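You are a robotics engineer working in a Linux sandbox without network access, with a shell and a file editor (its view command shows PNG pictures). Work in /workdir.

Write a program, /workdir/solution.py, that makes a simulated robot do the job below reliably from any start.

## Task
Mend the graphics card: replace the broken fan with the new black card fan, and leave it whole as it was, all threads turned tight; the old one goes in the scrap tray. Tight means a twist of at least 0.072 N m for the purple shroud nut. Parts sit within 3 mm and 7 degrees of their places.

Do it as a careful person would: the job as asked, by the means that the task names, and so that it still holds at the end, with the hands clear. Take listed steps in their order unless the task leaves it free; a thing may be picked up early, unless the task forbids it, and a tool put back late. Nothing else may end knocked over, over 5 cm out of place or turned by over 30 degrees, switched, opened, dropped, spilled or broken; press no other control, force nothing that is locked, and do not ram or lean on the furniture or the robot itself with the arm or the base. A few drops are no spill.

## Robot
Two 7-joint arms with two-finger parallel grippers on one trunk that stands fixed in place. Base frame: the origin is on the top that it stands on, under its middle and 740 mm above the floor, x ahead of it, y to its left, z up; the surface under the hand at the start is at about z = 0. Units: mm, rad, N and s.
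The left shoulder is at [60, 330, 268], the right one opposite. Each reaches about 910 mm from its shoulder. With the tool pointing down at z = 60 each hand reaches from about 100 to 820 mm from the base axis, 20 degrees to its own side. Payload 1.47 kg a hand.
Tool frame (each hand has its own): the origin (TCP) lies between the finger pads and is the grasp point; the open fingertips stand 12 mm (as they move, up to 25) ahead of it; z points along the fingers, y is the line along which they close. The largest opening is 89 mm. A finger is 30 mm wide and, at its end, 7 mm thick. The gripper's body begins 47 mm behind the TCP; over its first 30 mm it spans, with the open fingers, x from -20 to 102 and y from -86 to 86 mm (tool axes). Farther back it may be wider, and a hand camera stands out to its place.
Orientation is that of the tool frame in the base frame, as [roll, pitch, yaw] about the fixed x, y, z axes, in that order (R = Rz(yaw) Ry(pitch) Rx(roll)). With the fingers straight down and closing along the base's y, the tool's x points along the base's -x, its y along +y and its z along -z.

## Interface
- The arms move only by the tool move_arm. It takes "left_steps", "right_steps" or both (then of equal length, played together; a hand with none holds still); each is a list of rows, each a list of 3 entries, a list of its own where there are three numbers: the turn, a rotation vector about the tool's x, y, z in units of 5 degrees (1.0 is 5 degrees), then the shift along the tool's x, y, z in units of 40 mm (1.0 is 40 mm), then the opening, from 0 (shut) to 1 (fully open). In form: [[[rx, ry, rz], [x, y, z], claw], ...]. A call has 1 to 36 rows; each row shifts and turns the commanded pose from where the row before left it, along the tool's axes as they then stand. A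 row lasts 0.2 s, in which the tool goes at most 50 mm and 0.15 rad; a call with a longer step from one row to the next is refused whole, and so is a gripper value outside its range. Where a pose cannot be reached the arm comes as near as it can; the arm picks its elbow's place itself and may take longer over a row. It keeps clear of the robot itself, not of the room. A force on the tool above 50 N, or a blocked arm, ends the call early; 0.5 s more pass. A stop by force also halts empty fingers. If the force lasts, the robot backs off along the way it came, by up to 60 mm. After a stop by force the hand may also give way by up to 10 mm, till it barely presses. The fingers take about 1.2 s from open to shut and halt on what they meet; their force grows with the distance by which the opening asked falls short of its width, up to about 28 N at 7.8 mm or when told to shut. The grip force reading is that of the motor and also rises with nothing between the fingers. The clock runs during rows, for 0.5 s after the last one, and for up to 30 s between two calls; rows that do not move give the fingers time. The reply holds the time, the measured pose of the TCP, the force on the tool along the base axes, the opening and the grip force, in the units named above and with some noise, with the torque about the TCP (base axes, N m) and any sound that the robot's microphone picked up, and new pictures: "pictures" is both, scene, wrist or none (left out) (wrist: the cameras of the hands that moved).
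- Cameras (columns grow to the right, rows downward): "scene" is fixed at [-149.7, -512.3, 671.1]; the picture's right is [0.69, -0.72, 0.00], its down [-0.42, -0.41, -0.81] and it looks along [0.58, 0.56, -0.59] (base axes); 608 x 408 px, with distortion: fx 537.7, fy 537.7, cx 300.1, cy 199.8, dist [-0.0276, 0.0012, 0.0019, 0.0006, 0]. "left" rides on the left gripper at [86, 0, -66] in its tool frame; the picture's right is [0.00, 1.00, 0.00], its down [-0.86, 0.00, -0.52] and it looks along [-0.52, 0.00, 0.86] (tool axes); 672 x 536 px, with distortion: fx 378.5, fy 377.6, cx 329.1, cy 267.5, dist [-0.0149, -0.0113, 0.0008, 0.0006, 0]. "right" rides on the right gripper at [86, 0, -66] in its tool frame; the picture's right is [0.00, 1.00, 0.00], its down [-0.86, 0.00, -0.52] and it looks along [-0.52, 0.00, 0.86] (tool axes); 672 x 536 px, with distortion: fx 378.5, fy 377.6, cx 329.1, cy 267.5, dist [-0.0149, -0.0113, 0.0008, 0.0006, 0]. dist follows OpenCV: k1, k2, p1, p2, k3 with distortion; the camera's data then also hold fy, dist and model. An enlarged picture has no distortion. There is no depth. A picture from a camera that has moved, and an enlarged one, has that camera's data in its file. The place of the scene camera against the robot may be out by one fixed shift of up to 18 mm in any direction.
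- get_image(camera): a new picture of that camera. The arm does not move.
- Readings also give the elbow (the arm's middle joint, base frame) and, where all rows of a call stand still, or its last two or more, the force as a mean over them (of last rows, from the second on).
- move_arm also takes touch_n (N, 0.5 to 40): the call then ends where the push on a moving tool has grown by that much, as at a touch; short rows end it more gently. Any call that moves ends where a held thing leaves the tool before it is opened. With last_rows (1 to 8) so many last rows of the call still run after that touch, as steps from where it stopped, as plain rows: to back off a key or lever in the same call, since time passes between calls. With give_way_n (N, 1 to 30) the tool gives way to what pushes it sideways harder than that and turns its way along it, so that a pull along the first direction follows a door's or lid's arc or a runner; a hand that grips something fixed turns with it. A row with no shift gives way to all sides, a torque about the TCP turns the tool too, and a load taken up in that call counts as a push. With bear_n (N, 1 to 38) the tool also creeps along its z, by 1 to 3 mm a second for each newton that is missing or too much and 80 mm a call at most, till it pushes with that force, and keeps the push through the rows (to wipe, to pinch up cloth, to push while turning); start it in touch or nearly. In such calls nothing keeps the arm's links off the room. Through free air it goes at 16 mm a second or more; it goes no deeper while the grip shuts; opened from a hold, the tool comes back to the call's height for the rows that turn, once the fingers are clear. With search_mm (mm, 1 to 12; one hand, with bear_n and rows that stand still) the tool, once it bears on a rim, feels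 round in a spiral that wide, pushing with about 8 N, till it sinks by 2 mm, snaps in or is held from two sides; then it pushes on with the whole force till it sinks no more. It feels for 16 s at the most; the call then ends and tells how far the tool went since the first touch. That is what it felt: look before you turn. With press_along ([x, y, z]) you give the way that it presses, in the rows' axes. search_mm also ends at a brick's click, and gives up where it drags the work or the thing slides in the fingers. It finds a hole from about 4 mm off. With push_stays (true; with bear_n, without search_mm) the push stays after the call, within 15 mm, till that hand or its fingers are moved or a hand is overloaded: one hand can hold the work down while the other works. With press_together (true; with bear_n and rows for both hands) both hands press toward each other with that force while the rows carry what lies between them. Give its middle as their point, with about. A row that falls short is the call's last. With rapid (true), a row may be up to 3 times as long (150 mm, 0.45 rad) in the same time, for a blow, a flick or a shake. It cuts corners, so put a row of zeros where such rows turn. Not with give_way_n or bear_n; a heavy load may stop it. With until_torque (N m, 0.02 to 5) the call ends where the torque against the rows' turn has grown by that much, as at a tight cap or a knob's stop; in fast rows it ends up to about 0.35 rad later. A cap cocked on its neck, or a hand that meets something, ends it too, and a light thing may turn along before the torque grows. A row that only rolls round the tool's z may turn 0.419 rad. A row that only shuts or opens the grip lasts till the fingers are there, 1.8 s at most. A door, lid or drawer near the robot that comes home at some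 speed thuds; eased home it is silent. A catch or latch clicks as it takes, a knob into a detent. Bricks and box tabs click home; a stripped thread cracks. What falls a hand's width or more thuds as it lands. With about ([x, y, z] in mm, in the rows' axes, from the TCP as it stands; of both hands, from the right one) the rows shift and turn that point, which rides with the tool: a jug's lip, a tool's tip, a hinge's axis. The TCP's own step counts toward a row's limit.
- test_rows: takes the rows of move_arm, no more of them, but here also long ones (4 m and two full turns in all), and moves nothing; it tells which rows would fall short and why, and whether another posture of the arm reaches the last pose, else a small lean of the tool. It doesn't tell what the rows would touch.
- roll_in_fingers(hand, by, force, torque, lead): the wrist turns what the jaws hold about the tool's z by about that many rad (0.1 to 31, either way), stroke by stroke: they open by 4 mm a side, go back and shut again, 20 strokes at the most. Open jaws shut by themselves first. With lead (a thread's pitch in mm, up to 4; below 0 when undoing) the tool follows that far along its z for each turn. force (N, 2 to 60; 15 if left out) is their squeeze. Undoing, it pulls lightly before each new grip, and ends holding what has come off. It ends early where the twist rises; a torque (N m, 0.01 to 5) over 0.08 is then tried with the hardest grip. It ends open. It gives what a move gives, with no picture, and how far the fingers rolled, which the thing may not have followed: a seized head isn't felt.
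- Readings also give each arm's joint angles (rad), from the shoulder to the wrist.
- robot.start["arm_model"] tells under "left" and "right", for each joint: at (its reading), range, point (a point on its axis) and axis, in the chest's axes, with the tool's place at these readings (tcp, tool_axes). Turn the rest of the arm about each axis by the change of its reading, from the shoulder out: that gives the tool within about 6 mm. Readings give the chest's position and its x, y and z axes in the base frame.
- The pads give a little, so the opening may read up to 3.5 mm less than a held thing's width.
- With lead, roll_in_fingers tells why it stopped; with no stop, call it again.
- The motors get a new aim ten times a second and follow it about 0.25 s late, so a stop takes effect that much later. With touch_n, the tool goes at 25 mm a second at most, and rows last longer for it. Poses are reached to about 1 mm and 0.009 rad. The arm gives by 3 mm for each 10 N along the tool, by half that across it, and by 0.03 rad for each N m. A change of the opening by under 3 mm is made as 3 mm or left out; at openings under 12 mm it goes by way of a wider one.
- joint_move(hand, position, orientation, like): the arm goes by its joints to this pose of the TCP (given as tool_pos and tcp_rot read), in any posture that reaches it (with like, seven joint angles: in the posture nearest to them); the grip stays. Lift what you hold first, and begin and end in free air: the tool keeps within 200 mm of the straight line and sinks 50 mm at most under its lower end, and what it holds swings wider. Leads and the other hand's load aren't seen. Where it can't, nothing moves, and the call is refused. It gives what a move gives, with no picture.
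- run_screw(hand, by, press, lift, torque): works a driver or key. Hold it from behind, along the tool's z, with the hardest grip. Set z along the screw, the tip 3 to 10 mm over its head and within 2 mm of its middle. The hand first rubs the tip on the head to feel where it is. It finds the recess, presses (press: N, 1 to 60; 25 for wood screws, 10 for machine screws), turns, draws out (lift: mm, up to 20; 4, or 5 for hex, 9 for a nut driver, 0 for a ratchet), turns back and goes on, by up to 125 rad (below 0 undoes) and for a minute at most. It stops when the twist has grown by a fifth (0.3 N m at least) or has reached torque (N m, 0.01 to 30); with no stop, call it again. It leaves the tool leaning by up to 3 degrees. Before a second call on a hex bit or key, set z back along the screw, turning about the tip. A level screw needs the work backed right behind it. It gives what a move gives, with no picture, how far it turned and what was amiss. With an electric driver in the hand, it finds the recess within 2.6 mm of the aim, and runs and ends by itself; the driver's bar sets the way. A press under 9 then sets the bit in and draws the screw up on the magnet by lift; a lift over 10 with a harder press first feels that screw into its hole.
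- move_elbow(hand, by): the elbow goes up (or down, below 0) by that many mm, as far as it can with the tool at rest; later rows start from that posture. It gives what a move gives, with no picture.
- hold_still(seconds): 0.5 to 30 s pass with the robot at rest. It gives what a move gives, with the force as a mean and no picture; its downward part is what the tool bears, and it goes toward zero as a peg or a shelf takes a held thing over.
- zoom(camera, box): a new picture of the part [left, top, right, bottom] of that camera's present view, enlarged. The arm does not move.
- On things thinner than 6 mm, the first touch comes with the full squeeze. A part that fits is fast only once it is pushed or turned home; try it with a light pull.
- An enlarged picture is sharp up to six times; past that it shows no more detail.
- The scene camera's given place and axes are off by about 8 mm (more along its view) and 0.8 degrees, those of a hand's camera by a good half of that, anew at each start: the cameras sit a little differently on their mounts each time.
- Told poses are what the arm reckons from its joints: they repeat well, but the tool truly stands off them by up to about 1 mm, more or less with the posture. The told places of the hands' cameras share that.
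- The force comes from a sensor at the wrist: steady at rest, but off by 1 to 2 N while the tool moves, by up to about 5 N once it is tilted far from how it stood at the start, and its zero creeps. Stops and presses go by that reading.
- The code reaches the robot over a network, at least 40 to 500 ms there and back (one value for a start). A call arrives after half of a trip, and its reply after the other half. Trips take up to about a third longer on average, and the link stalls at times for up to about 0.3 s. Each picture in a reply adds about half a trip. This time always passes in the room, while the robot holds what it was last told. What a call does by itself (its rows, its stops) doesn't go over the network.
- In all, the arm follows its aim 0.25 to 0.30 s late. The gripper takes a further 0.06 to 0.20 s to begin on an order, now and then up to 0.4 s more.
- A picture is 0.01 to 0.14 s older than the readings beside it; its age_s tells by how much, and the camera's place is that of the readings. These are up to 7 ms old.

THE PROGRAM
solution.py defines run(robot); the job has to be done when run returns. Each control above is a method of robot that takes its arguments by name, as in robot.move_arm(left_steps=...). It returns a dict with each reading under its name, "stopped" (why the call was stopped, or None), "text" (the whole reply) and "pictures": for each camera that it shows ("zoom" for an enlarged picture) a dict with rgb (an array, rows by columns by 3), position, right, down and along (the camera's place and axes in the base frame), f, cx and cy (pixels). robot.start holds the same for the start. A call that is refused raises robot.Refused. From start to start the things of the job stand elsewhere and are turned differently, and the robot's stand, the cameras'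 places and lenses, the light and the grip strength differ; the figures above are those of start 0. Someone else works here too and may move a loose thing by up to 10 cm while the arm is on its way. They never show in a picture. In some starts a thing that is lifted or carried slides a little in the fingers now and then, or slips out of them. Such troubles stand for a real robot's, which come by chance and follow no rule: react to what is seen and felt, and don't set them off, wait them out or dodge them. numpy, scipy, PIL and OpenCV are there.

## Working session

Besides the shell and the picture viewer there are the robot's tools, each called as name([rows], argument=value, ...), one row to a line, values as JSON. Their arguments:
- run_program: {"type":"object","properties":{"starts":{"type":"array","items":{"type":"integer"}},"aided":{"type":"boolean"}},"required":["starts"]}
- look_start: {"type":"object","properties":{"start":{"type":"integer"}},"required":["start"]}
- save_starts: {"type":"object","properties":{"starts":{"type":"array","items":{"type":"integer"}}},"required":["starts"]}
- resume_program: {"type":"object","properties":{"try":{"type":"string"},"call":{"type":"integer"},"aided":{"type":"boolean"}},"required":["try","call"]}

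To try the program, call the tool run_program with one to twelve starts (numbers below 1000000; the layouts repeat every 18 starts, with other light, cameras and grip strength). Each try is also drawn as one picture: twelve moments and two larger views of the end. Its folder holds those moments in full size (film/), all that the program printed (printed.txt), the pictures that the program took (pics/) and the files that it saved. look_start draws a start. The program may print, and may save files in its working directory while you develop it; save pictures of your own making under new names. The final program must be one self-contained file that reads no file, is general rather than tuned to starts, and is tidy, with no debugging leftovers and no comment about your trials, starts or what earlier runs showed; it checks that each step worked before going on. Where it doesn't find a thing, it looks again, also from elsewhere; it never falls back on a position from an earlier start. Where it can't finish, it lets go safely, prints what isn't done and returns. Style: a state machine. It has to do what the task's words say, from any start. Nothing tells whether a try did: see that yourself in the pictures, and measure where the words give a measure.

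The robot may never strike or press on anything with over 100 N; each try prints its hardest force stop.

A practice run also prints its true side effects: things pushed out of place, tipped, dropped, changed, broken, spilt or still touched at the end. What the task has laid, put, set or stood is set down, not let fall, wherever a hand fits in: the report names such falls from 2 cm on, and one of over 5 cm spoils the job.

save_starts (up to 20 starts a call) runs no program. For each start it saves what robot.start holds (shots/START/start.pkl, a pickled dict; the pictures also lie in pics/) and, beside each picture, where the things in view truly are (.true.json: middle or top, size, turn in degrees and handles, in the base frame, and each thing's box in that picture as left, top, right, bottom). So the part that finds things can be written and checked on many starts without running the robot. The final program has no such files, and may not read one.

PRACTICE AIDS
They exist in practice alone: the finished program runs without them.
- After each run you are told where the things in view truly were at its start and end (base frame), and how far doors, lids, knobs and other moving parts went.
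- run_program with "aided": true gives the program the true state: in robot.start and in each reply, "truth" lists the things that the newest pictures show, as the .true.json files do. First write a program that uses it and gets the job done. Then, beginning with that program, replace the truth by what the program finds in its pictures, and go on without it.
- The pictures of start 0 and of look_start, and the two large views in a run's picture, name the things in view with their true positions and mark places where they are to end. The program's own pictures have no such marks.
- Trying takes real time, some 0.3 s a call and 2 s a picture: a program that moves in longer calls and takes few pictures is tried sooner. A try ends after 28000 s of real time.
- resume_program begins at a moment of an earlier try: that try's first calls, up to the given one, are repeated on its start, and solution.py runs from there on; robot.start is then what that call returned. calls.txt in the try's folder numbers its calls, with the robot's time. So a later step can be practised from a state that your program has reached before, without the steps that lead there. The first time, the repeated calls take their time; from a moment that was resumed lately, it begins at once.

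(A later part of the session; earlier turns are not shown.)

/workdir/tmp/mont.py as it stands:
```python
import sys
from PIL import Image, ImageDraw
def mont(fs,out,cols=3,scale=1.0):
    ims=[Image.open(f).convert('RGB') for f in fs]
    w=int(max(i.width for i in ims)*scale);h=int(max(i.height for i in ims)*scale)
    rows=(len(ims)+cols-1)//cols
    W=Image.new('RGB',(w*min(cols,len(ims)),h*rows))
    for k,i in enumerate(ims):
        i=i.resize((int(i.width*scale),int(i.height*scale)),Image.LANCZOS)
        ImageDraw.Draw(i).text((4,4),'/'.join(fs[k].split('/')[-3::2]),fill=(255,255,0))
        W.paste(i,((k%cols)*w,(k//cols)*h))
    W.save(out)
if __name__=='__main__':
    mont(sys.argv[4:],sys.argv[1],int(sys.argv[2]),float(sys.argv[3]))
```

```bash
cd /workdir; cat > tmp/cal1.py <<'EOF'
import pickle,numpy as np,cv2
from scipy.optimize import least_squares
from scipy.spatial.transform import Rotation as Rot
np.set_printoptions(precision=2,suppress=True,linewidth=150)
def proj(c,P,m):
    R=np.array([c['right'],c['down'],c['along']]).T
    p=c['position']+R@m[:3]; R=R@Rot.from_rotvec(m[3:]/100).as_matrix()
    d=(np.atleast_2d(P)-p)@R; x=d[:,0]/d[:,2]; y=d[:,1]/d[:,2]
    k1,k2,p1,p2,k3=c.get('dist',np.zeros(5)); r2=x*x+y*y; g=1+k1*r2+k2*r2*r2+k3*r2**3
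    return np.c_[c['cx']+c['f']*(x*g+2*p1*x*y+p2*(r2+2*x*x)),c['cy']+c.get('fy',c['f'])*(y*g+p1*(r2+2*y*y)+2*p2*x*y)]
def blobs(rgb,kind):
    f=cv2.GaussianBlur(rgb.astype(np.float32),(0,0),.7); r,g,b=f[...,0],f[...,1],f[...,2]
    s=(np.minimum(r,b)-g)/(f.mean(2)+15) if kind=='purple' else (r-np.maximum(g,b))/(f.mean(2)+25)
    t=.1 if kind=='purple' else .3
    m=(s>t).astype(np.uint8)
    out=[]
    for cn in cv2.findContours(m,cv2.RETR_EXTERNAL,cv2.CHAIN_APPROX_NONE)[0]:
        M=cv2.moments(cv2.convexHull(cn))
        if M['m00']>80: out.append((M['m10']/M['m00'],M['m01']/M['m00'],M['m00']))
    return np.array(out)
for s in (1,3,4,5,7,8,9,12,15,16,17):
    C,things,data=pickle.load(open(f'runs/012_start{s}/data.pkl','rb'))
    P=np.array([[C[0]+a,C[1]+b,51.5] for a in(-21,21) for b in(-76,76)]+[[C[0],C[1]+36,42]])
    obs=[]
    cal=[d for d in data if d[0]=='cal']
    for d in cal[:1]+cal[2:]:
        c=d[3]; uv=proj(c,P,np.zeros(6)); B=[blobs(c['rgb'],k) for k in('purple','red')]
        for i in range(5):
            b=B[i==4]; j=np.argmin(np.linalg.norm(b[:,:2]-uv[i],axis=1))
            if np.linalg.norm(b[j,:2]-uv[i])<25: obs.append((c,i,b[j,:2]))
    def res(x):
        Q=P.copy(); Q[:,:2]+=x[6:16].reshape(5,2); Q[4,2]+=x[16]
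        return np.r_[np.concatenate([proj(c,Q[i],x[:6])[0]-u for c,i,u in obs]),x[:3]/20,x[3:6]/4]
    r=least_squares(res,np.zeros(17),loss='soft_l1',f_scale=.7)
    print(s,len(obs),'mount',r.x[:6],'pts',r.x[6:],'rms',np.sqrt(np.mean(r.fun**2)).round(2))
EOF
python3 tmp/cal1.py
```

```text
1 30 mount [ -5.08  -2.84 -27.62  -0.06  -0.49  -0.89] pts [-2.21 -8.62 -3.18  9.84  2.94 -8.36  2.11 10.16 -0.19  5.11 -4.41] rms 0.49
3 30 mount [  2.2   -4.88 -10.23  -3.03   0.63  -2.1 ] pts [-2.26 -8.96 -3.77  8.84  3.   -8.43  1.69  9.51 -0.51  4.2  -5.41] rms 0.99
4 30 mount [ -4.78  -5.37 -11.97  -2.75   0.37   0.58] pts [-2.21 -7.02 -1.93  6.79  1.73 -7.    2.23  6.73  0.2   3.06 -4.38] rms 0.64
5 30 mount [ -1.19 -10.7  -15.45  -3.33   1.04   0.44] pts [-2.6  -7.84 -3.38  6.9   1.7  -7.57  1.26  7.35 -0.79  3.1  -4.84] rms 0.84
7 30 mount [  6.64  -4.52 -12.17  -1.96   1.06  -0.4 ] pts [-1.66 -7.17 -2.31  6.79  2.21 -6.94  1.6   7.05 -0.13  3.21 -4.02] rms 0.5
8 30 mount [ -4.    -4.21 -12.74  -2.66  -0.13  -0.01] pts [-2.06 -5.87 -1.95  6.04  1.36 -5.84  1.68  6.08 -0.14  2.79 -4.2 ] rms 0.76
9 30 mount [ -5.12  -5.8  -25.8   -3.49   0.52  -0.51] pts [-2.25 -9.46 -3.29  8.56  3.   -9.09  2.28  9.1  -0.13  3.86 -5.39] rms 0.94
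12 24 mount [ -3.84  -9.82 -22.08  -2.03   0.33  -0.28] pts [-1.12 -3.79  0.6   7.37  1.61 -3.87  3.28  6.15  0.58  2.31 -3.47] rms 1.17
15 30 mount [  0.57   0.59 -12.48  -1.37   0.39   0.12] pts [-2.12 -7.71 -2.1   7.84  2.29 -7.7   2.38  7.89  0.2   3.66 -4.24] rms 0.57
16 30 mount [  2.34  -5.22 -21.21  -1.72  -0.01  -1.15] pts [-1.85 -6.89 -2.64  6.69  2.05 -6.6   1.33  6.89 -0.42  3.22 -4.11] rms 0.63
17 30 mount [ -2.96  -6.59 -21.74  -2.32   0.24  -0.05] pts [-2.79 -9.52 -3.39  8.97  2.8  -9.35  2.3   9.3  -0.29  4.08 -5.5 ] rms 0.9
```

```bash
cd /workdir; cat > tmp/cal2.py <<'EOF'
exec(open('tmp/cal1.py').read().split('for s in (1,')[0])
for s in (1,3,4,5,7,8,9,12,15,16,17):
    C,things,data=pickle.load(open(f'runs/012_start{s}/data.pkl','rb'))
    P=np.array([[C[0]+a,C[1]+b,51.5] for a in(-21,21) for b in(-76,76)]+[[C[0],C[1]+36,42]])
    obs=[]
    cal=[d for d in data if d[0]=='cal']
    for d in cal[:1]+cal[2:]:
        c=d[3]; uv=proj(c,P,np.zeros(6)); B=[blobs(c['rgb'],k) for k in('purple','red')]
        for i in range(5):
            b=B[i==4]; j=np.argmin(np.linalg.norm(b[:,:2]-uv[i],axis=1))
            if np.linalg.norm(b[j,:2]-uv[i])<25: obs.append((c,i,b[j,:2]))
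    def res(x):
        Q=(P-C)@Rot.from_euler('z',x[8]/100).as_matrix().T+C+[x[6],x[7],0]; Q[4]+=x[9:12]
        return np.r_[np.concatenate([proj(c,Q[i],x[:6])[0]-u for c,i,u in obs]),x[:3]/20,x[3:6]/4]
    r=least_squares(res,np.zeros(12),loss='soft_l1',f_scale=.7)
    print(s,len(obs),'mount',r.x[:6],'pts',r.x[6:],'rms',np.sqrt(np.mean(r.fun**2)).round(2))
    if s in(1,7): print(r.fun[:-6].reshape(-1,10))
EOF
python3 tmp/cal2.py
```

```text
1 30 mount [-4.7  -3.5  -4.59  0.05 -0.39 -1.14] pts [-0.11  0.69  0.8   0.07 -0.05 -2.75] rms 0.73
[[-0.8  -0.23  0.24 -0.31 -0.47 -0.15  0.3  -0.53  0.22 -0.39]
 [ 0.22 -0.27  0.41 -0.12 -0.1   0.13  0.24 -0.56  0.43 -0.16]
 [-0.17  0.11 -0.75  0.03 -0.07 -0.18 -0.38  0.06 -0.1   0.15]
 [-0.06 -0.39  0.45 -0.76 -0.05 -0.26 -0.87 -0.72 -0.03  0.05]
 [-0.14  0.06  0.15 -0.21  0.09  0.68  0.45 -0.14  0.17  0.22]
 [ 0.59  2.53 -0.51  2.79  1.02  1.79 -1.31  1.9   0.12  1.97]]
3 30 mount [ 1.79 -5.24 10.32 -2.86  0.76 -2.5 ] pts [-0.37  0.2   1.33  0.15 -0.24 -3.48] rms 1.2
4 30 mount [-4.19 -5.7   4.4  -2.67  0.27  0.58] pts [-0.08 -0.16 -0.26  0.12 -0.08 -3.03] rms 0.79
5 30 mount [ -0.84 -10.5    2.35  -3.2    0.89   0.5 ] pts [-0.82 -0.32  0.32  0.13 -0.12 -3.47] rms 0.98
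7 30 mount [ 5.95 -4.92  4.38 -1.87  1.14 -0.56] pts [-0.11 -0.11  0.59  0.04 -0.04 -2.72] rms 0.68
[[ 0.03 -0.19  0.3  -0.37 -0.05  0.05  0.39 -0.07  0.61 -0.18]
 [ 0.24 -0.73  0.19 -0.48 -0.41 -0.15 -0.1  -0.47  0.24 -0.58]
 [-0.27 -0.   -0.42 -0.56 -0.04 -0.12  0.   -0.02  0.16  0.11]
 [-0.11  0.11  0.35 -0.13 -0.18  0.19 -1.01  0.01 -0.17  0.52]
 [ 0.07 -0.32 -0.13 -0.29  0.03  0.21  0.27 -0.29 -0.06  0.01]
 [ 0.88  2.26 -1.12  2.44  1.47  1.57 -1.56  1.39 -0.05  1.74]]
8 30 mount [-3.8  -4.48  1.65 -2.54 -0.08 -0.08] pts [-0.28  0.05 -0.05  0.   -0.17 -3.03] rms 0.86
9 30 mount [-4.65 -5.92 -3.4  -3.27  0.55 -0.76] pts [-0.2  -0.22  0.83  0.11 -0.19 -3.57] rms 1.11
12 24 mount [-2.56 -9.42 -9.26 -1.8  -0.22  0.12] pts [ 0.89  1.2  -1.53 -0.79 -1.35 -2.5 ] rms 1.29
15 30 mount [ 0.03 -0.19  5.87 -1.21  0.67 -0.21] pts [ 0.05  0.01  0.38  0.02 -0.13 -2.78] rms 0.76
16 30 mount [ 1.93 -5.47 -4.37 -1.62  0.1  -1.27] pts [-0.37  0.02  0.63  0.04 -0.02 -2.84] rms 0.76
17 30 mount [-2.57 -6.69  0.77 -2.11  0.23 -0.17] pts [-0.32 -0.19  0.45  0.09 -0.16 -3.65] rms 1.11
```

```bash
cd /workdir; cat > tmp/cal3.py <<'EOF'
exec(open('tmp/cal1.py').read().split('for s in (1,')[0])
for s in (1,3,4,5,7,8,9,12,15,16,17):
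    C,things,data=pickle.load(open(f'runs/012_start{s}/data.pkl','rb'))
    P=np.array([[C[0]+a,C[1]+b,51.5] for a in(-21,21) for b in(-76,76)]+[[C[0],C[1]+36,42]])
    obs=[]
    cal=[d for d in data if d[0]=='cal']
    for d in cal[:1]+cal[2:]:
        c=d[3]; uv=proj(c,P,np.zeros(6)); B=[blobs(c['rgb'],k) for k in('purple','red')]
        for i in range(5):
            b=B[i==4]; j=np.argmin(np.linalg.norm(b[:,:2]-uv[i],axis=1))
            if np.linalg.norm(b[j,:2]-uv[i])<25: obs.append((c,i,b[j,:2]))
    def res(x):
        Q=(P-C)@Rot.from_euler('z',x[8]/100).as_matrix().T+C+[x[6],x[7],0]; Q[4]+=x[9:12]; Q[:4,2]+=x[12]
        return np.r_[np.concatenate([proj(c,Q[i],x[:6])[0]-u for c,i,u in obs]),x[:3]/20,x[3:6]/4]
    r=least_squares(res,np.zeros(13),loss='soft_l1',f_scale=.7)
    print(s,len(obs),'mount',r.x[:6],'pts',r.x[6:],'rms',np.sqrt(np.mean(r.fun**2)).round(2))
    if s in(7,): print(r.fun[:-6].reshape(-1,10))
EOF
python3 tmp/cal3.py; ls runs/008_start0/pics runs/009_start0/pics runs/010_start0/pics runs/011_start0/pics | grep png | tr '\n' ' '
```

```text
1 30 mount [-4.75 -2.53 -6.69 -0.06 -0.34 -1.23] pts [-0.05  0.72  0.91  0.12 -0.06 -0.49  2.55] rms 0.34
3 30 mount [ 2.34 -4.17  7.96 -3.05  0.43 -1.96] pts [-0.31  0.23  0.67  0.23 -0.29 -0.93  3.  ] rms 0.83
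4 30 mount [-3.97 -4.92  2.62 -2.81  0.16  0.82] pts [-0.01 -0.13 -0.52  0.18 -0.1  -1.09  2.24] rms 0.52
5 30 mount [-0.7  -9.61  0.3  -3.38  0.84  0.5 ] pts [-0.74 -0.27  0.29  0.18 -0.16 -1.13  2.63] rms 0.69
7 30 mount [ 6.16 -4.09  2.6  -1.98  1.05 -0.49] pts [-0.03 -0.07  0.48  0.07 -0.06 -0.8   2.18] rms 0.35
[[-0.02  0.19  0.38  0.04 -0.06  0.34  0.43  0.29  0.53 -0.03]
 [ 0.01 -0.31  0.12 -0.13 -0.59  0.23 -0.19 -0.19  0.05 -0.52]
 [-0.21  0.17 -0.24 -0.31  0.03  0.02  0.22  0.27  0.24  0.21]
 [-0.05  0.18  0.35 -0.06 -0.11  0.28 -0.87  0.08 -0.    0.49]
 [ 0.07 -0.27 -0.33 -0.26  0.07  0.3   0.08 -0.32  0.01 -0.18]
 [ 0.54  0.11 -0.66  0.38  1.14 -0.39 -1.17 -0.42  0.01 -0.07]]
8 30 mount [-3.51 -3.75 -0.13 -2.71 -0.23  0.13] pts [-0.22  0.07 -0.3   0.11 -0.15 -1.12  2.24] rms 0.61
9 30 mount [-4.35 -5.09 -5.7  -3.56  0.42 -0.63] pts [-0.11 -0.2   0.63  0.19 -0.21 -0.93  3.01] rms 0.76
12 24 mount [ -3.16 -10.01 -10.97  -2.53   0.11  -0.38] pts [ 0.93  1.28 -0.99 -0.72 -1.34 -0.91  2.3 ] rms 1.1
15 30 mount [ 0.32  0.59  3.94 -1.39  0.52 -0.03] pts [ 0.12  0.05  0.15  0.09 -0.13 -0.76  2.37] rms 0.41
16 30 mount [ 2.3  -4.68 -6.24 -1.77 -0.07 -1.17] pts [-0.27  0.06  0.47  0.08 -0.04 -0.8   2.35] rms 0.49
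17 30 mount [-2.3  -5.61 -1.67 -2.3   0.09  0.13] pts [-0.25 -0.13  0.11  0.17 -0.21 -0.9   3.1 ] rms 0.72
090_zoom.png 093_right.png 094_zoom.png 097_right.png 100_right.png 101_zoom.png 000_left.png 000_right.png 000_scene.png 009_right.png 037_right.png 064_right.png 071_right.png 077_right.png 083_right.png 086_right.png 094_right.png 100_right.png 126_right.png 150_right.png 156_right.png 161_right.png 167_right.png 169_right.png 177_right.png 182_right.png 206_right.png 229_right.png 235_right.png 240_right.png 246_right.png 248_right.png 255_right.png 261_right.png 284_right.png 306_right.png 311_right.png 317_right.png 322_right.png 324_right.png 332_right.png 333_right.png 334_right.png 335_zoom.png 337_right.png 338_zoom.png 339_zoom.png 342_right.png 343_zoom.png 345_right.png 347_right.png 334_right.png 343_right.png 346_right.png 348_right.png 349_zoom.png 350_zoom.png 353_right.png 354_zoom.png 357_right.png 360_right.png 364_right.png 367_right.png 369_right.png 370_zoom.png 372_right.png 373_zoom.png 376_right.png 377_zoom.png 
```

```bash
cd /workdir; ls runs/0{05,08,09,10,11}_start0/pics | grep -v json | tr '\n' ' '; P=runs/010_start0/pics; Q=runs/011_start0/pics; python3 tmp/mont.py tmp/a.png 3 1.0 $(ls runs/009_start0/pics/*.png | tail -0) $(ls $P/*.png | tail -12)
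```

```text
runs/005_start0/pics: 079_scene.png 082_right.png 085_right.png 087_right.png 088_zoom.png  runs/008_start0/pics: 090_zoom.png 093_right.png 094_zoom.png 097_right.png 100_right.png 101_zoom.png  runs/009_start0/pics: 000_left.png 000_right.png 000_scene.png 009_right.png 037_right.png 064_right.png 071_right.png 077_right.png 083_right.png 086_right.png 094_right.png 100_right.png 126_right.png 150_right.png 156_right.png 161_right.png 167_right.png 169_right.png 177_right.png 182_right.png 206_right.png 229_right.png 235_right.png 240_right.png 246_right.png 248_right.png 255_right.png 261_right.png 284_right.png 306_right.png 311_right.png 317_right.png 322_right.png 324_right.png 332_right.png  runs/010_start0/pics: 333_right.png 334_right.png 335_zoom.png 337_right.png 338_zoom.png 339_zoom.png 342_right.png 343_zoom.png 345_right.png 347_right.png  runs/011_start0/pics: 334_right.png 343_right.png 346_right.png 348_right.png 349_zoom.png 350_zoom.png 353_right.png 354_zoom.png 357_right.png 360_right.png 364_right.png 367_right.png 369_right.png 370_zoom.png 372_right.png 373_zoom.png 376_right.png 377_zoom.png 
```

View /workdir/tmp/a.png

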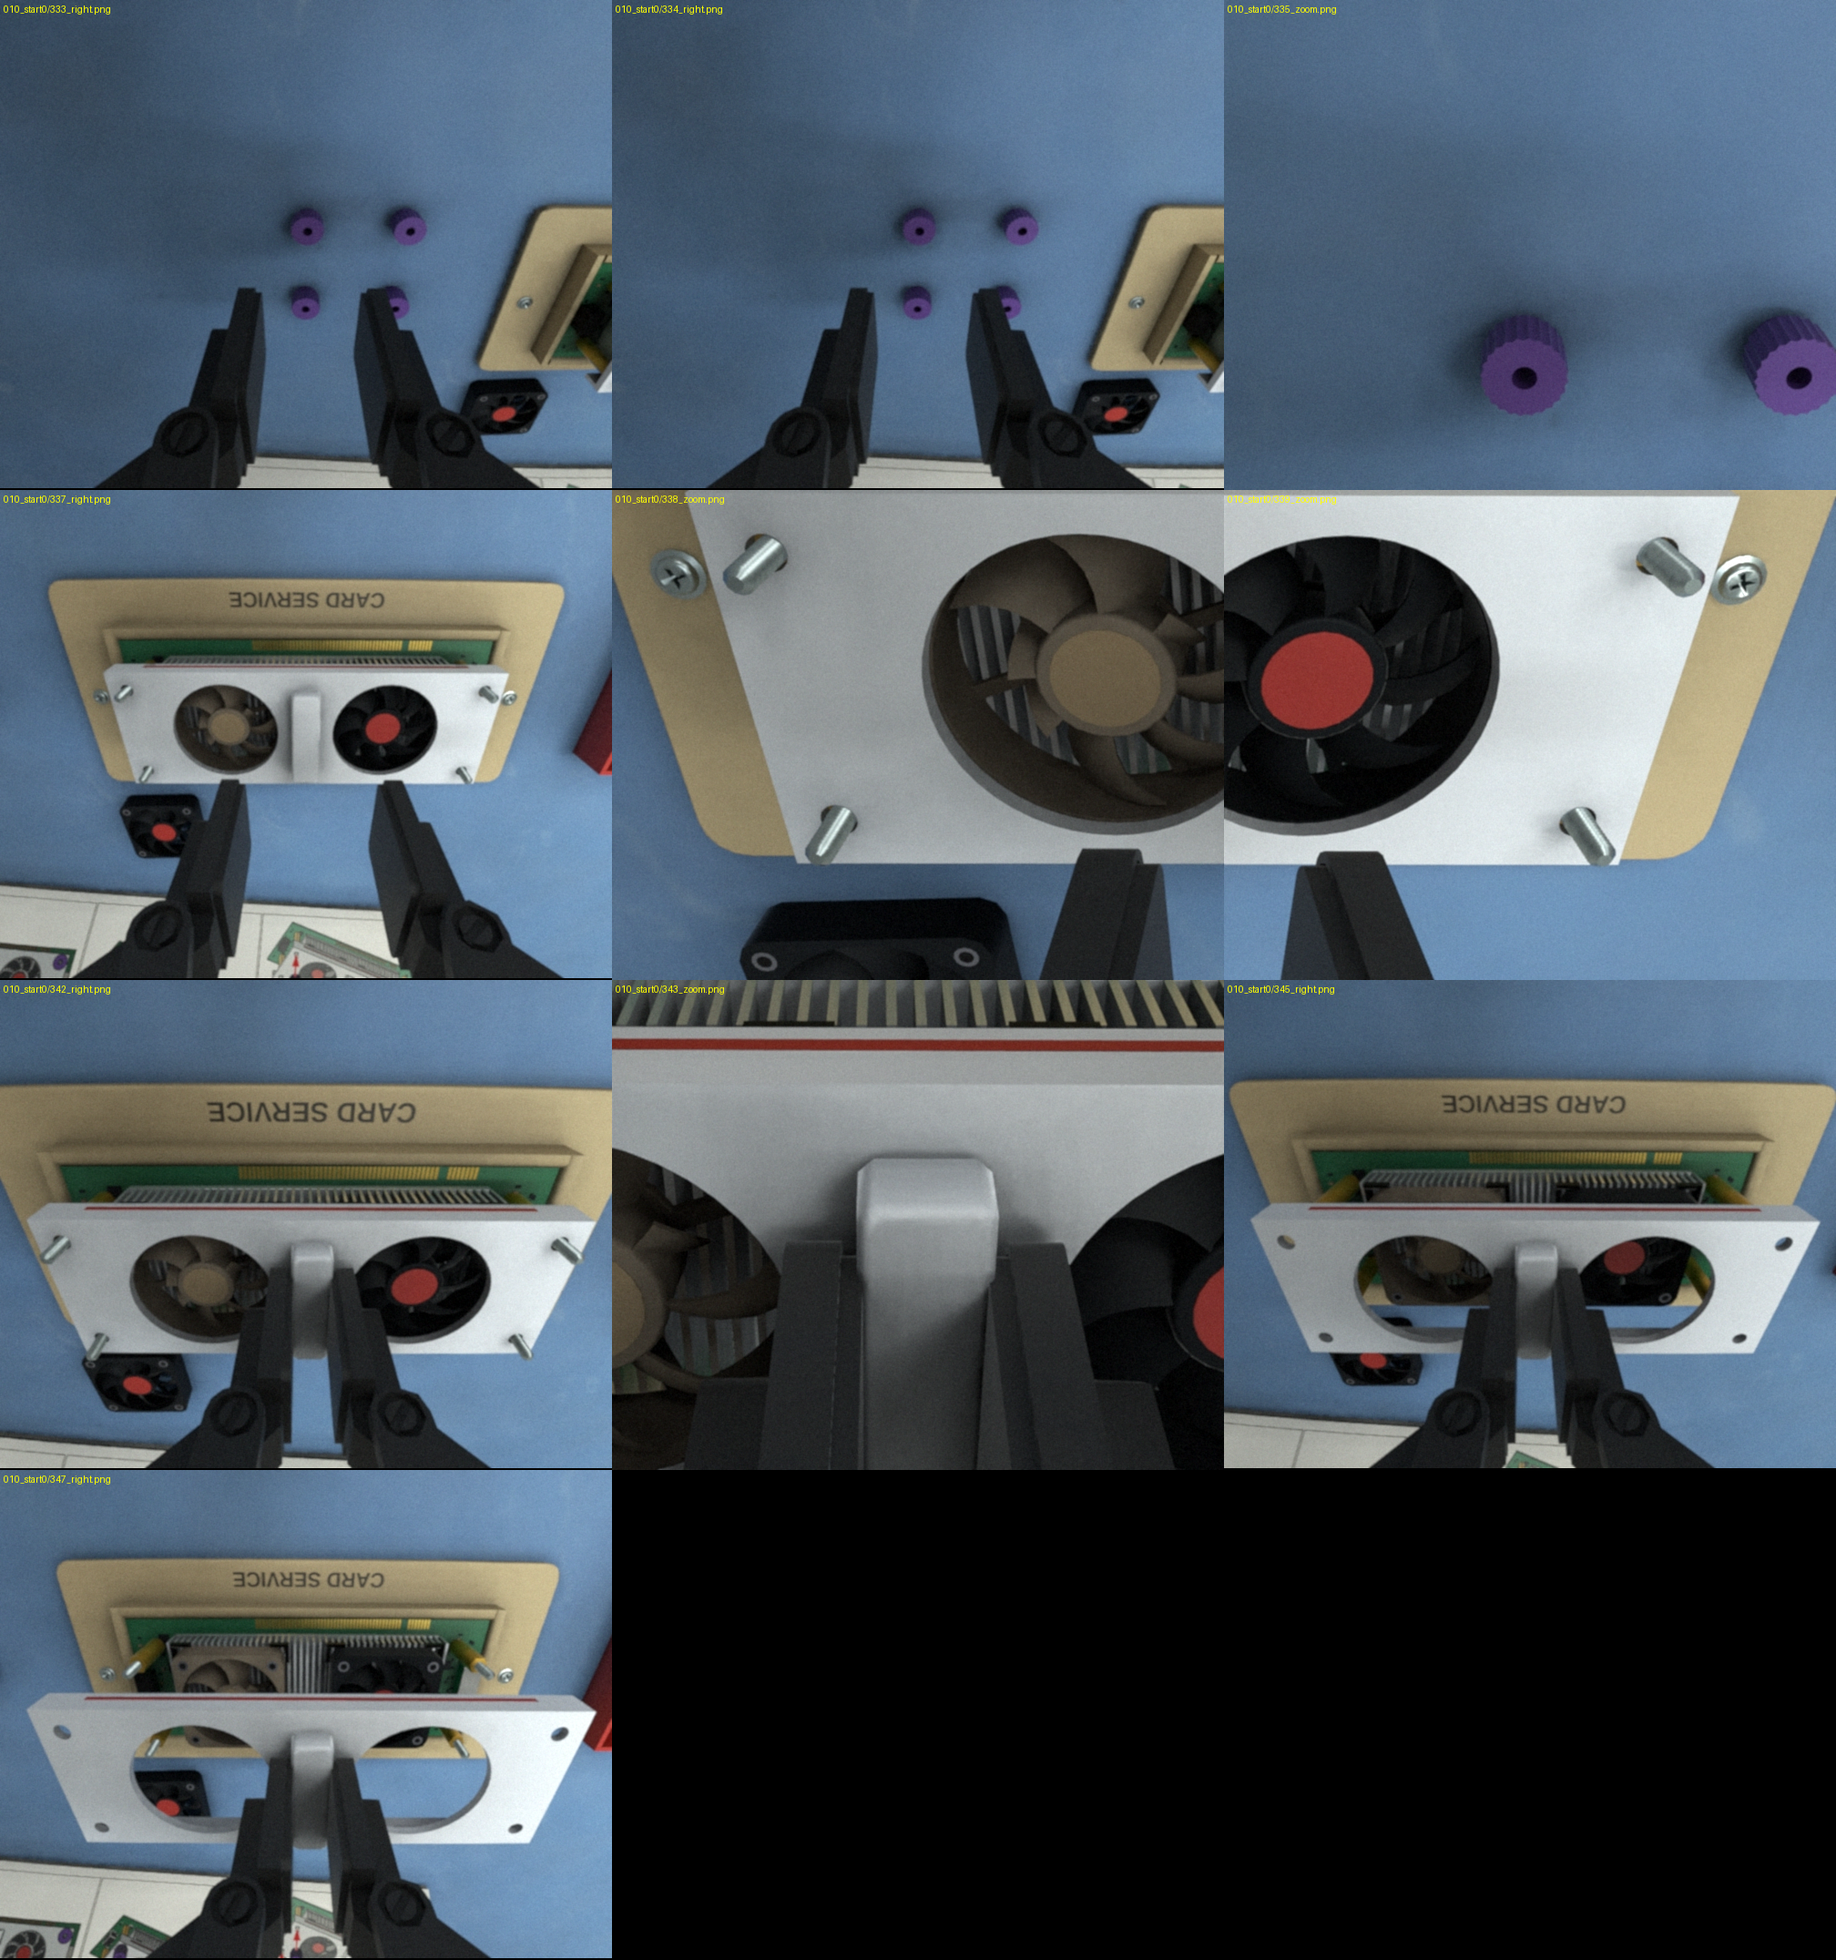

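```bash
cd /workdir; Q=runs/011_start0/pics; python3 tmp/mont.py tmp/a.png 3 0.9 $Q/348_right.png $Q/349_zoom.png $Q/350_zoom.png $Q/353_right.png $Q/354_zoom.png $Q/357_right.png $Q/369_right.png $Q/370_zoom.png $Q/372_right.png $Q/373_zoom.png $Q/376_right.png $Q/377_zoom.png
```

```text
(no output)
```

View /workdir/tmp/a.png

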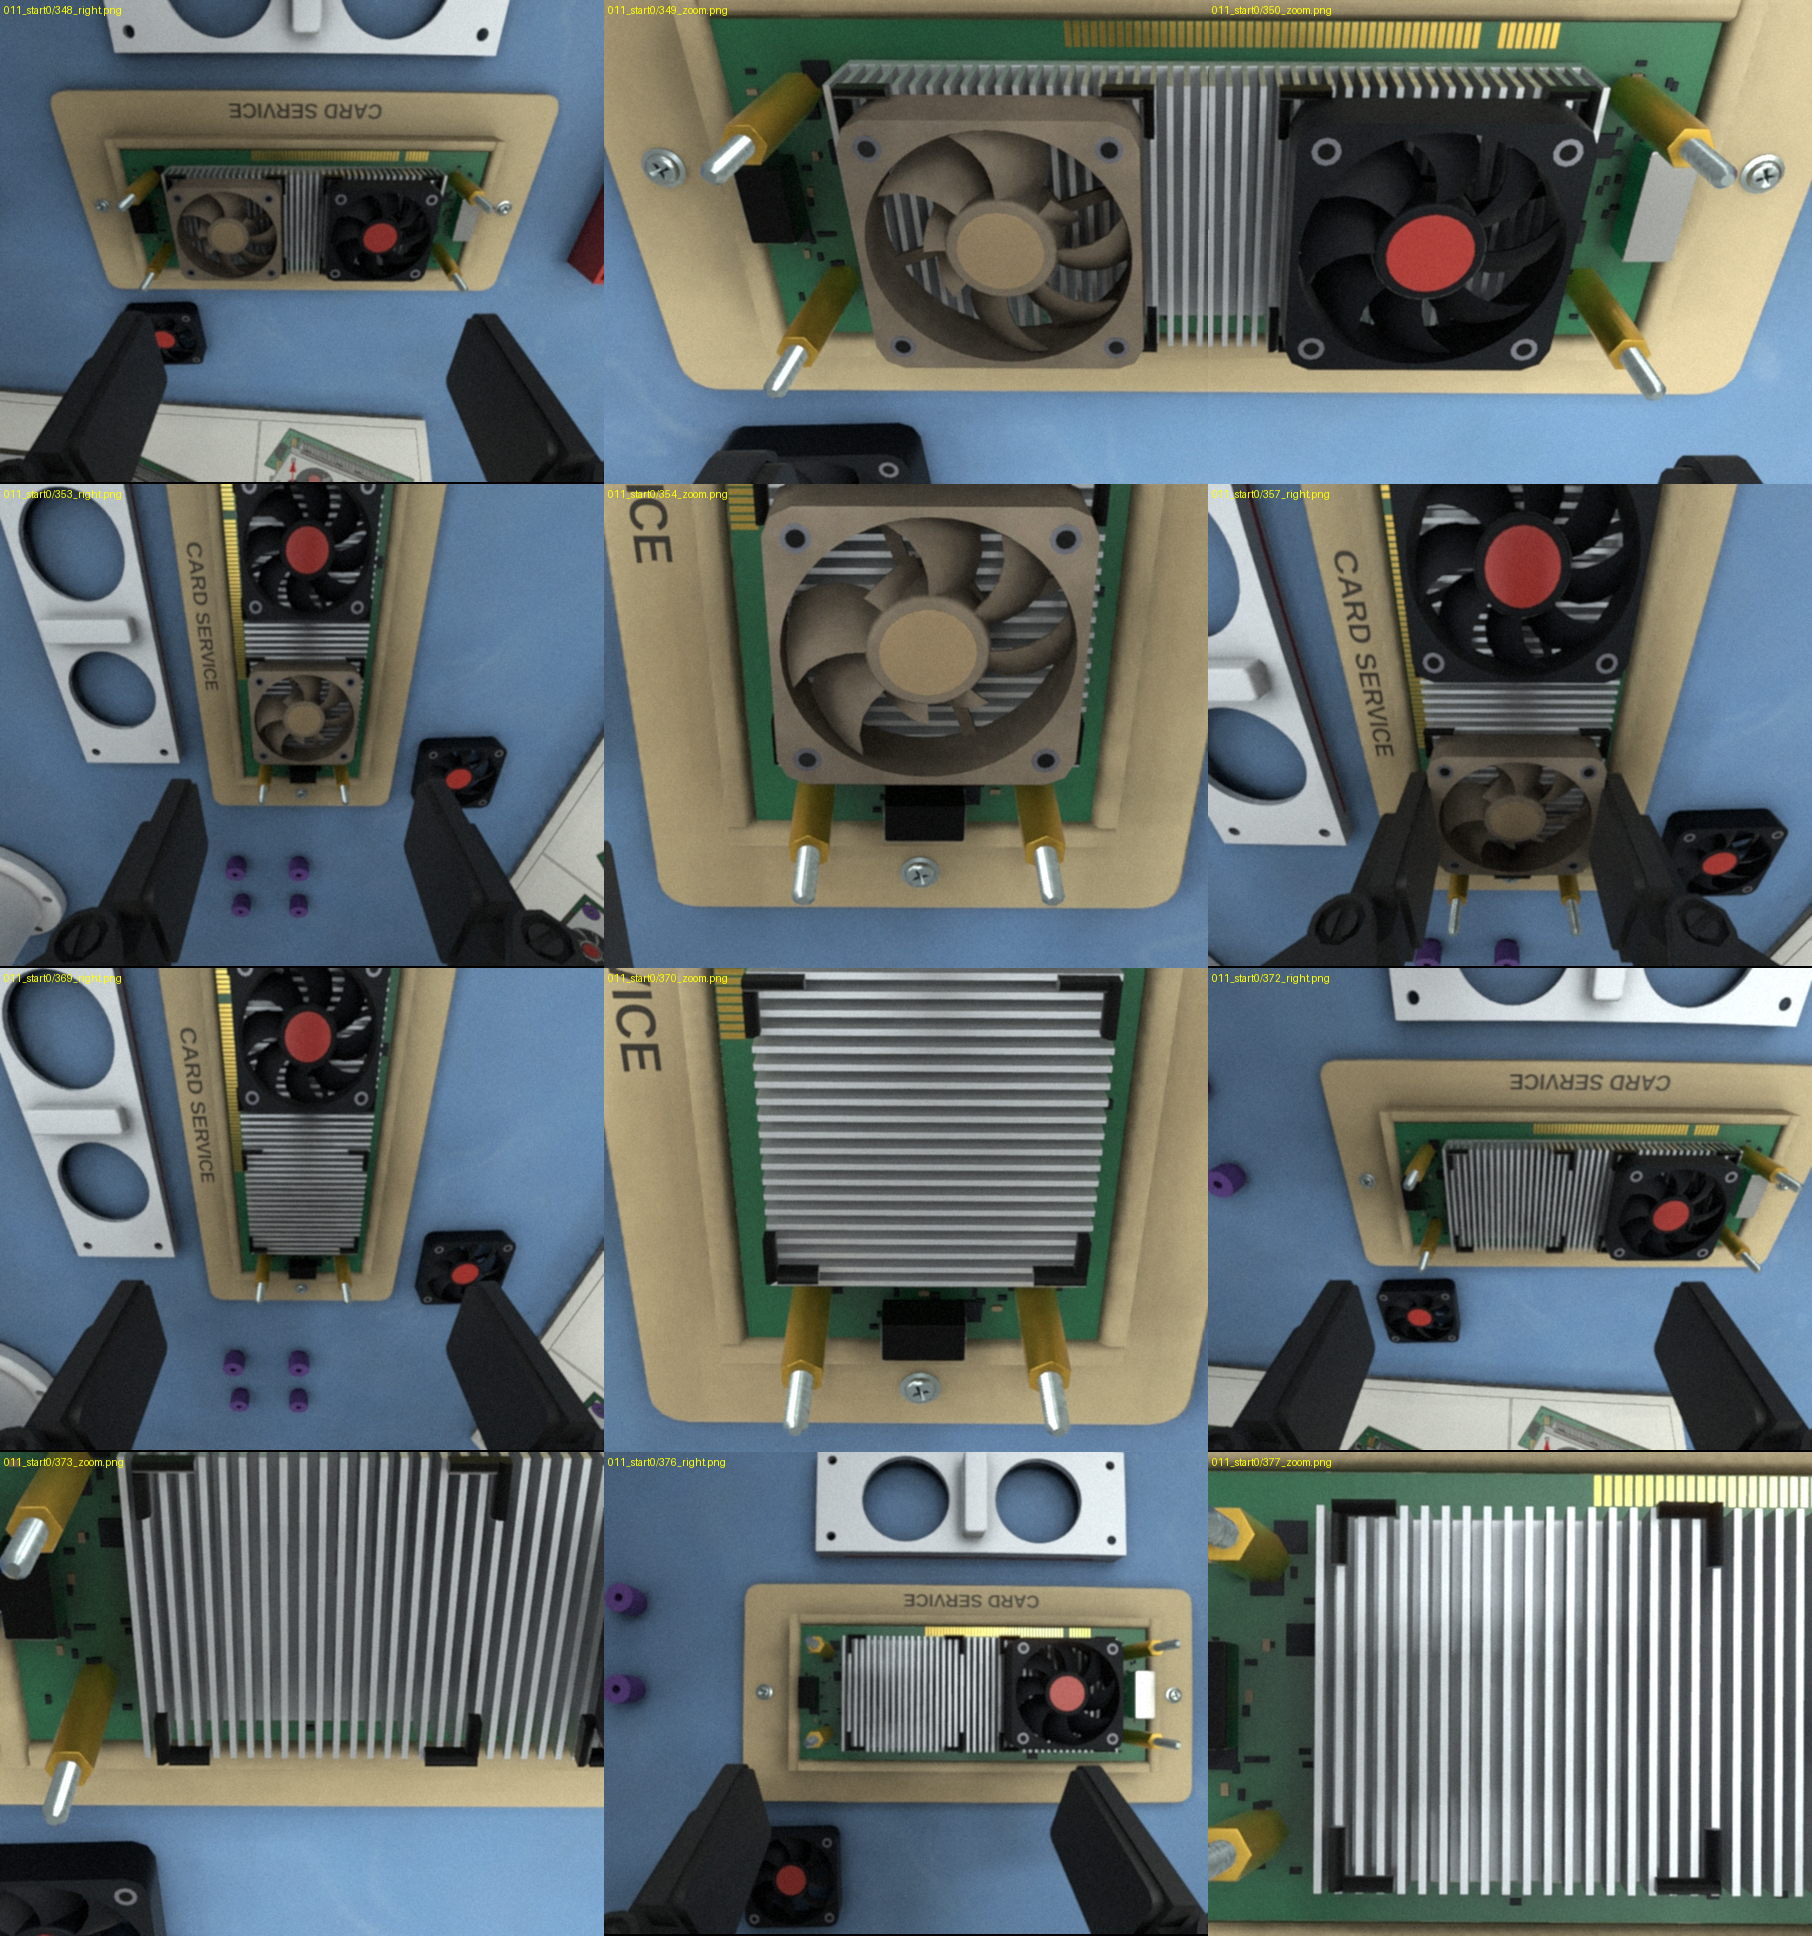

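```bash
cd /workdir; mkdir -p src; cat > src/a_head.py <<'EOF'
"""Mend the graphics card: swap its broken fan for the spare one and close it up again.

Lengths are in mm, angles in rad and forces in N. Poses are 4 x 4 matrices in the base frame.
"""
from collections import namedtuple
from itertools import product

import cv2
import numpy as np
from scipy import ndimage
from scipy.optimize import least_squares
from scipy.spatial.transform import Rotation

PI = np.pi
UP = np.array([0.0, 0.0, 1.0])


class Setback(Exception):
    """A step did not work; the state machine looks at the bench again and carries on."""


def pose_of(place, yaw=0.0):
    pose = np.eye(4)
    pose[:3, :3] = Rotation.from_rotvec(yaw * UP).as_matrix()
    pose[:3, 3] = place
    return pose


def apply(pose, points):
    return np.asarray(points, float) @ pose[:3, :3].T + pose[:3, 3]


def yaw_of(pose):
    return np.arctan2(pose[1, 0], pose[0, 0])


def tilt_of(pose):
    return np.arccos(np.clip(pose[2, 2], -1, 1))


def wrap(angle, period=2 * PI):
    return (angle + period / 2) % period - period / 2


def length(vector):
    return np.linalg.norm(vector, axis=-1)


EOF
cat > src/b_arm.py <<'EOF'
# ---------------------------------------------------------------- the arms

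FULL_OPENING = 89.0
ROWS_PER_CALL = 36
WRIST_RANGE = 2.85


class Spot(namedtuple('Spot', 'x y z heading lean', defaults=[0.0])):
    """A tool pose: heading is the way that the camera's side faces, lean tips the fingers that way."""

    @property
    def place(self):
        return np.array(self[:3])

    @property
    def pose(self):
        pose = pose_of(self.place)
        pose[:3, :3] = Rotation.from_euler('xyz', [PI, -self.lean, self.heading]).as_matrix()
        return pose

    def at(self, z):
        return self._replace(z=z)

    def shifted(self, by):
        return Spot(*(self.place + by), *self[3:])


class Arm:
    """One arm. It keeps track of the commanded pose, since rows are steps from there."""

    def __init__(self, bench, side):
        self.bench, self.robot, self.side = bench, bench.robot, side
        start = self.robot.start
        model = start['arm_model'][side]
        chest = pose_of(start['chest position'])
        chest[:3, :3] = np.array(start['chest axes']).T
        self.zero = np.array(model['at'])
        self.limits = np.array(model['range'])
        self.pivots = apply(chest, model['point'])
        self.axes = np.array(model['axis']) @ chest[:3, :3].T
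        self.axes /= length(self.axes)[:, None]
        self.tool = pose_of(model['tcp'])
        self.tool[:3, :3] = np.array(model['tool_axes']).T
        self.tool = chest @ self.tool
        self.base = self.pivots[0, :2]
        self.gap = min(FULL_OPENING, self.opening)
        self.adopt(PI)

    def read(self, name):
        return self.bench.reply[f'{self.side}_{name}']

    @property
    def pose(self):
        pose = pose_of(self.read('tool_pos'))
        pose[:3, :3] = Rotation.from_euler('xyz', self.read('tcp_rot')).as_matrix()
        return pose

    @property
    def place(self):
        return np.array(self.read('tool_pos'), float)

    @property
    def opening(self):
        return self.read('opening')

    def adopt(self, heading):
        """Take the measured pose for the commanded one."""
        self.aim = self.pose
        heading += wrap(yaw_of(self.aim) - heading)
        self.spot = Spot(*self.place, heading, np.arcsin(self.aim[2, 0]))

    def bearing(self, place):
        """The heading at which the last joint stands in the middle of its range."""
        return np.arctan2(*(np.asarray(place[:2]) - self.base)[::-1])

    def facing(self, place, heading, lean=0.0):
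        middle = self.bearing(place)
        return Spot(*place, middle + wrap(heading - middle), lean)

    def forward(self, joints):
        carried, pivots, axes = np.eye(4), [], []
        turns = Rotation.from_rotvec(self.axes * (joints - self.zero)[:, None]).as_matrix()
        for pivot, axis, turn in zip(self.pivots, self.axes, turns):
            pivots.append(apply(carried, pivot))
            axes.append(carried[:3, :3] @ axis)
            step = pose_of(pivot - turn @ pivot)
            step[:3, :3] = turn
            carried = carried @ step
        return carried @ self.tool, np.array(pivots), np.array(axes)

    def posture(self, spot):
        """Joint angles for a spot, with the elbow up and the arm as nearly in one plane as may be."""
        middle, way = self.bearing(spot), np.sign(self.axes[0, 2])
        like = np.array([way * middle, -0.3, 0.0, 2.2, 0.0, 1.25, way * (middle - spot.heading)])
        stiff = np.array([0.05, 0.05, 1.0, 0.05, 1.0, 0.05, 0.01])
        joints, goal = like.copy(), spot.pose
        for pull in [0.01] * 40 + [0.0] * 20:
            pose, pivots, axes = self.forward(joints)
            error = np.r_[(goal - pose)[:3, 3] / 300, Rotation.from_matrix(goal[:3, :3] @ pose[:3, :3].T).as_rotvec()]
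            slope = np.vstack([np.cross(axes, pose[:3, 3] - pivots).T / 300, axes.T])
            step = np.linalg.solve(slope.T @ slope + np.diag(pull * stiff + 1e-3),
                                   slope.T @ error + pull * stiff * (like - joints))
            joints = np.clip(joints + step / max(1, abs(step).max() / 0.4), *self.limits.T)
        return joints

    def jump(self, spot):
        """Go by the joints, which also brings the arm back to a plain posture."""
        self.bench.reply = self.robot.joint_move(
            hand=self.side, position=spot.place.tolist(), like=self.posture(spot).tolist(),
            orientation=Rotation.from_matrix(spot.pose[:3, :3]).as_euler('xyz').tolist())
        self.adopt(spot.heading)

    def plan(self, spots, stride, swing):
        """The spots, row by row, of straight legs through the given ones."""
        path, here = [], np.array(self.spot)
        for spot in map(np.array, spots):
            step = spot - here
            rolls = swing > 0.14 and length(step[:3]) < 1e-6 and abs(step[4]) < 1e-6
            count = np.ceil(max(1, length(step[:3]) / stride, length(step[3:]) / (swing if rolls else min(swing, 0.13))))
            path += [Spot(*(here + step * (k + 1) / count)) for k in range(int(count))]
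            here = spot
        return path

    def rows(self, path):
        rows, before = [], self.aim
        for spot in path:
            step = np.linalg.inv(before) @ spot.pose
            turn = Rotation.from_matrix(step[:3, :3]).as_rotvec() / np.radians(5)
            rows.append([turn.round(7).tolist(), (step[:3, 3] / 40).round(7).tolist(), self.gap / FULL_OPENING])
            before = spot.pose
        return rows

    def reaches(self, *spots):
        path = self.plan(spots, 400.0, 0.13)
        path = path[::-max(1, -(-len(path) // 24))][::-1]
        return 'every row is in reach' in self.robot.test_rows(**{f'{self.side}_steps': self.rows(path)})['text']

    def move(self, *spots, stride=40.0, swing=0.13, rest=0, **options):
        """Move through the spots; tells why it stopped early, or None."""
        path = self.plan(spots, stride, swing)
        path += path[-1:] * rest
        for k in range(0, len(path), ROWS_PER_CALL):
            part = path[k:k + ROWS_PER_CALL]
            self.bench.reply = self.robot.move_arm(**{f'{self.side}_steps': self.rows(part)}, **options)
            stopped = self.bench.reply['stopped']
            if stopped or 'bear_n' in options:
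                self.adopt(part[-1].heading)
                return stopped
            self.spot, self.aim = part[-1], part[-1].pose
        return None

    def grip(self, gap):
        self.gap = float(gap)
        self.bench.reply = self.robot.move_arm(**{f'{self.side}_steps': [[[0, 0, 0], [0, 0, 0], self.gap / FULL_OPENING]]})


EOF
cat > dev/e_reach.py <<'EOF'
class Bench: pass
def run(robot):
    b=Bench(); b.robot=robot; b.reply=robot.start
    R=Arm(b,'right'); L=Arm(b,'left')
    for a in (R,L): a.move(a.spot.at(400))
    park={L:L.facing([280,520,400],0.7),R:R.facing([280,-520,400],-0.7)}
    L.jump(park[L]); R.jump(R.facing([300,-150,400],PI,0.54))
    r=robot.get_image(camera='right'); T={}
    R.move(R.facing([300,-250,400],PI,0.54))
    for rr in (r,robot.get_image(camera='right'),robot.start):
        for t in rr['truth']:
            if 'centre' in t: T[t['name'],t['centre'][2]<10]=t
    C=np.array(T['twin fan card',False]['centre'],float); fan=T['black card fan',True]; F=np.array(fan['centre'],float)
    out=[]
    for a,o in ((R,L),(L,R)):
        o.jump(park[o]); a.jump(a.facing([C[0]+30,C[1],380],a.bearing(C)))
        a.grip(66)
        line=[]
        for k in range(4):
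            s=''
            for lean in (-.5,-.35,-.2,0,.2,.35,.5):
                g=a.facing([F[0],F[1],26],np.radians(fan['yaw'])+k*PI/2,lean)
                s+='#' if a.reaches(g._replace(x=a.spot.x,y=a.spot.y,z=250),g.at(150),g) else '.'
            line.append(f"{np.degrees(g.heading-a.bearing(F)):.0f}:{s}")
        out.append(f"{a.side} fan r={length(F[:2]-a.base):.0f} "+' '.join(line))
        a.grip(26); line=[]
        for dx,dy in product((-21,21),(-76,76)):
            P=C+[dx,dy,38]; m=a.bearing(P); g=Spot(*P,m)
            line.append(''.join('#' if a.reaches(g.at(150),g,g._replace(heading=m+d)) else '.' for d in (-2.8,-2.3,-1.8,-1.2,1.2,1.8,2.3,2.8)))
        out.append(f"{a.side} nuts "+' '.join(line))
    print('\n'.join(out))
EOF
cat src/a_head.py src/b_arm.py dev/e_reach.py > solution.py; python3 -c "
import pickle,numpy as np
exec(open('solution.py').read())
np.set_printoptions(precision=2,suppress=True,linewidth=150)
class Rb: pass
for n in (0,6):
  rb=Rb(); rb.start=pickle.load(open(f'shots/{n}/start.pkl','rb')); b=Bench(); b.robot=rb; b.reply=rb.start
  for side in('right','left'):
    a=Arm(b,side); print(a.spot, abs(a.spot.pose-a.pose).max())
    for s in (a.facing([300,-150,400],PI,.54),a.facing([280,-520,400],-.7) if side=='right' else a.facing([280,520,400],.7),a.facing([200,-100,72],1.0)):
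        q=a.posture(s); print(side,q,abs(a.forward(q)[0]-s.pose).max().round(3))
"
```

```text
Spot(x=np.float64(374.4), y=np.float64(-271.3), z=np.float64(294.9), heading=np.float64(3.1431853071795857), lean=np.float64(-0.0020000000000000005)) 0.0005926528040127927
right [ 0.48 -0.18 -0.04  1.74  0.24  2.06 -2.64] 0.0
right [-0.71 -0.59 -0.    2.08  0.    1.66 -0.01] 0.0
right [ 1.02 -0.39 -0.    2.94  0.    0.6   0.02] 0.0
Spot(x=np.float64(387.9), y=np.float64(50.6), z=np.float64(287.7), heading=np.float64(3.141), lean=np.float64(-2.6469779601696886e-23)) 0.0005926535550993314
left [ 0.8   0.66  0.21  0.66  0.37  2.11 -2.01] 0.0
left [-0.71 -0.59  0.    2.08  0.    1.66 -0.01] 0.0
left [1.26 0.19 0.   2.3  0.   0.65 2.26] 0.0
Spot(x=np.float64(433.0), y=np.float64(-330.4), z=np.float64(282.8), heading=np.float64(3.141), lean=np.float64(0.004999999999999999)) 0.001592652633028165
right [ 0.48 -0.18 -0.04  1.74  0.24  2.06 -2.64] 0.0
right [-0.71 -0.59  0.    2.08  0.    1.66 -0.01] 0.0
right [ 1.02 -0.39 -0.    2.94  0.    0.6   0.02] 0.0
Spot(x=np.float64(440.6), y=np.float64(141.9), z=np.float64(283.9), heading=np.float64(3.1431853071795857), lean=np.float64(-1.0587911840678754e-22)) 0.0005926535550993314
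left [ 0.8   0.67  0.21  0.65  0.37  2.11 -2.01] 0.0
left [-0.71 -0.59 -0.    2.08  0.    1.66 -0.01] 0.0
left [ 1.26  0.19 -0.    2.3  -0.    0.65  2.26] 0.0
```

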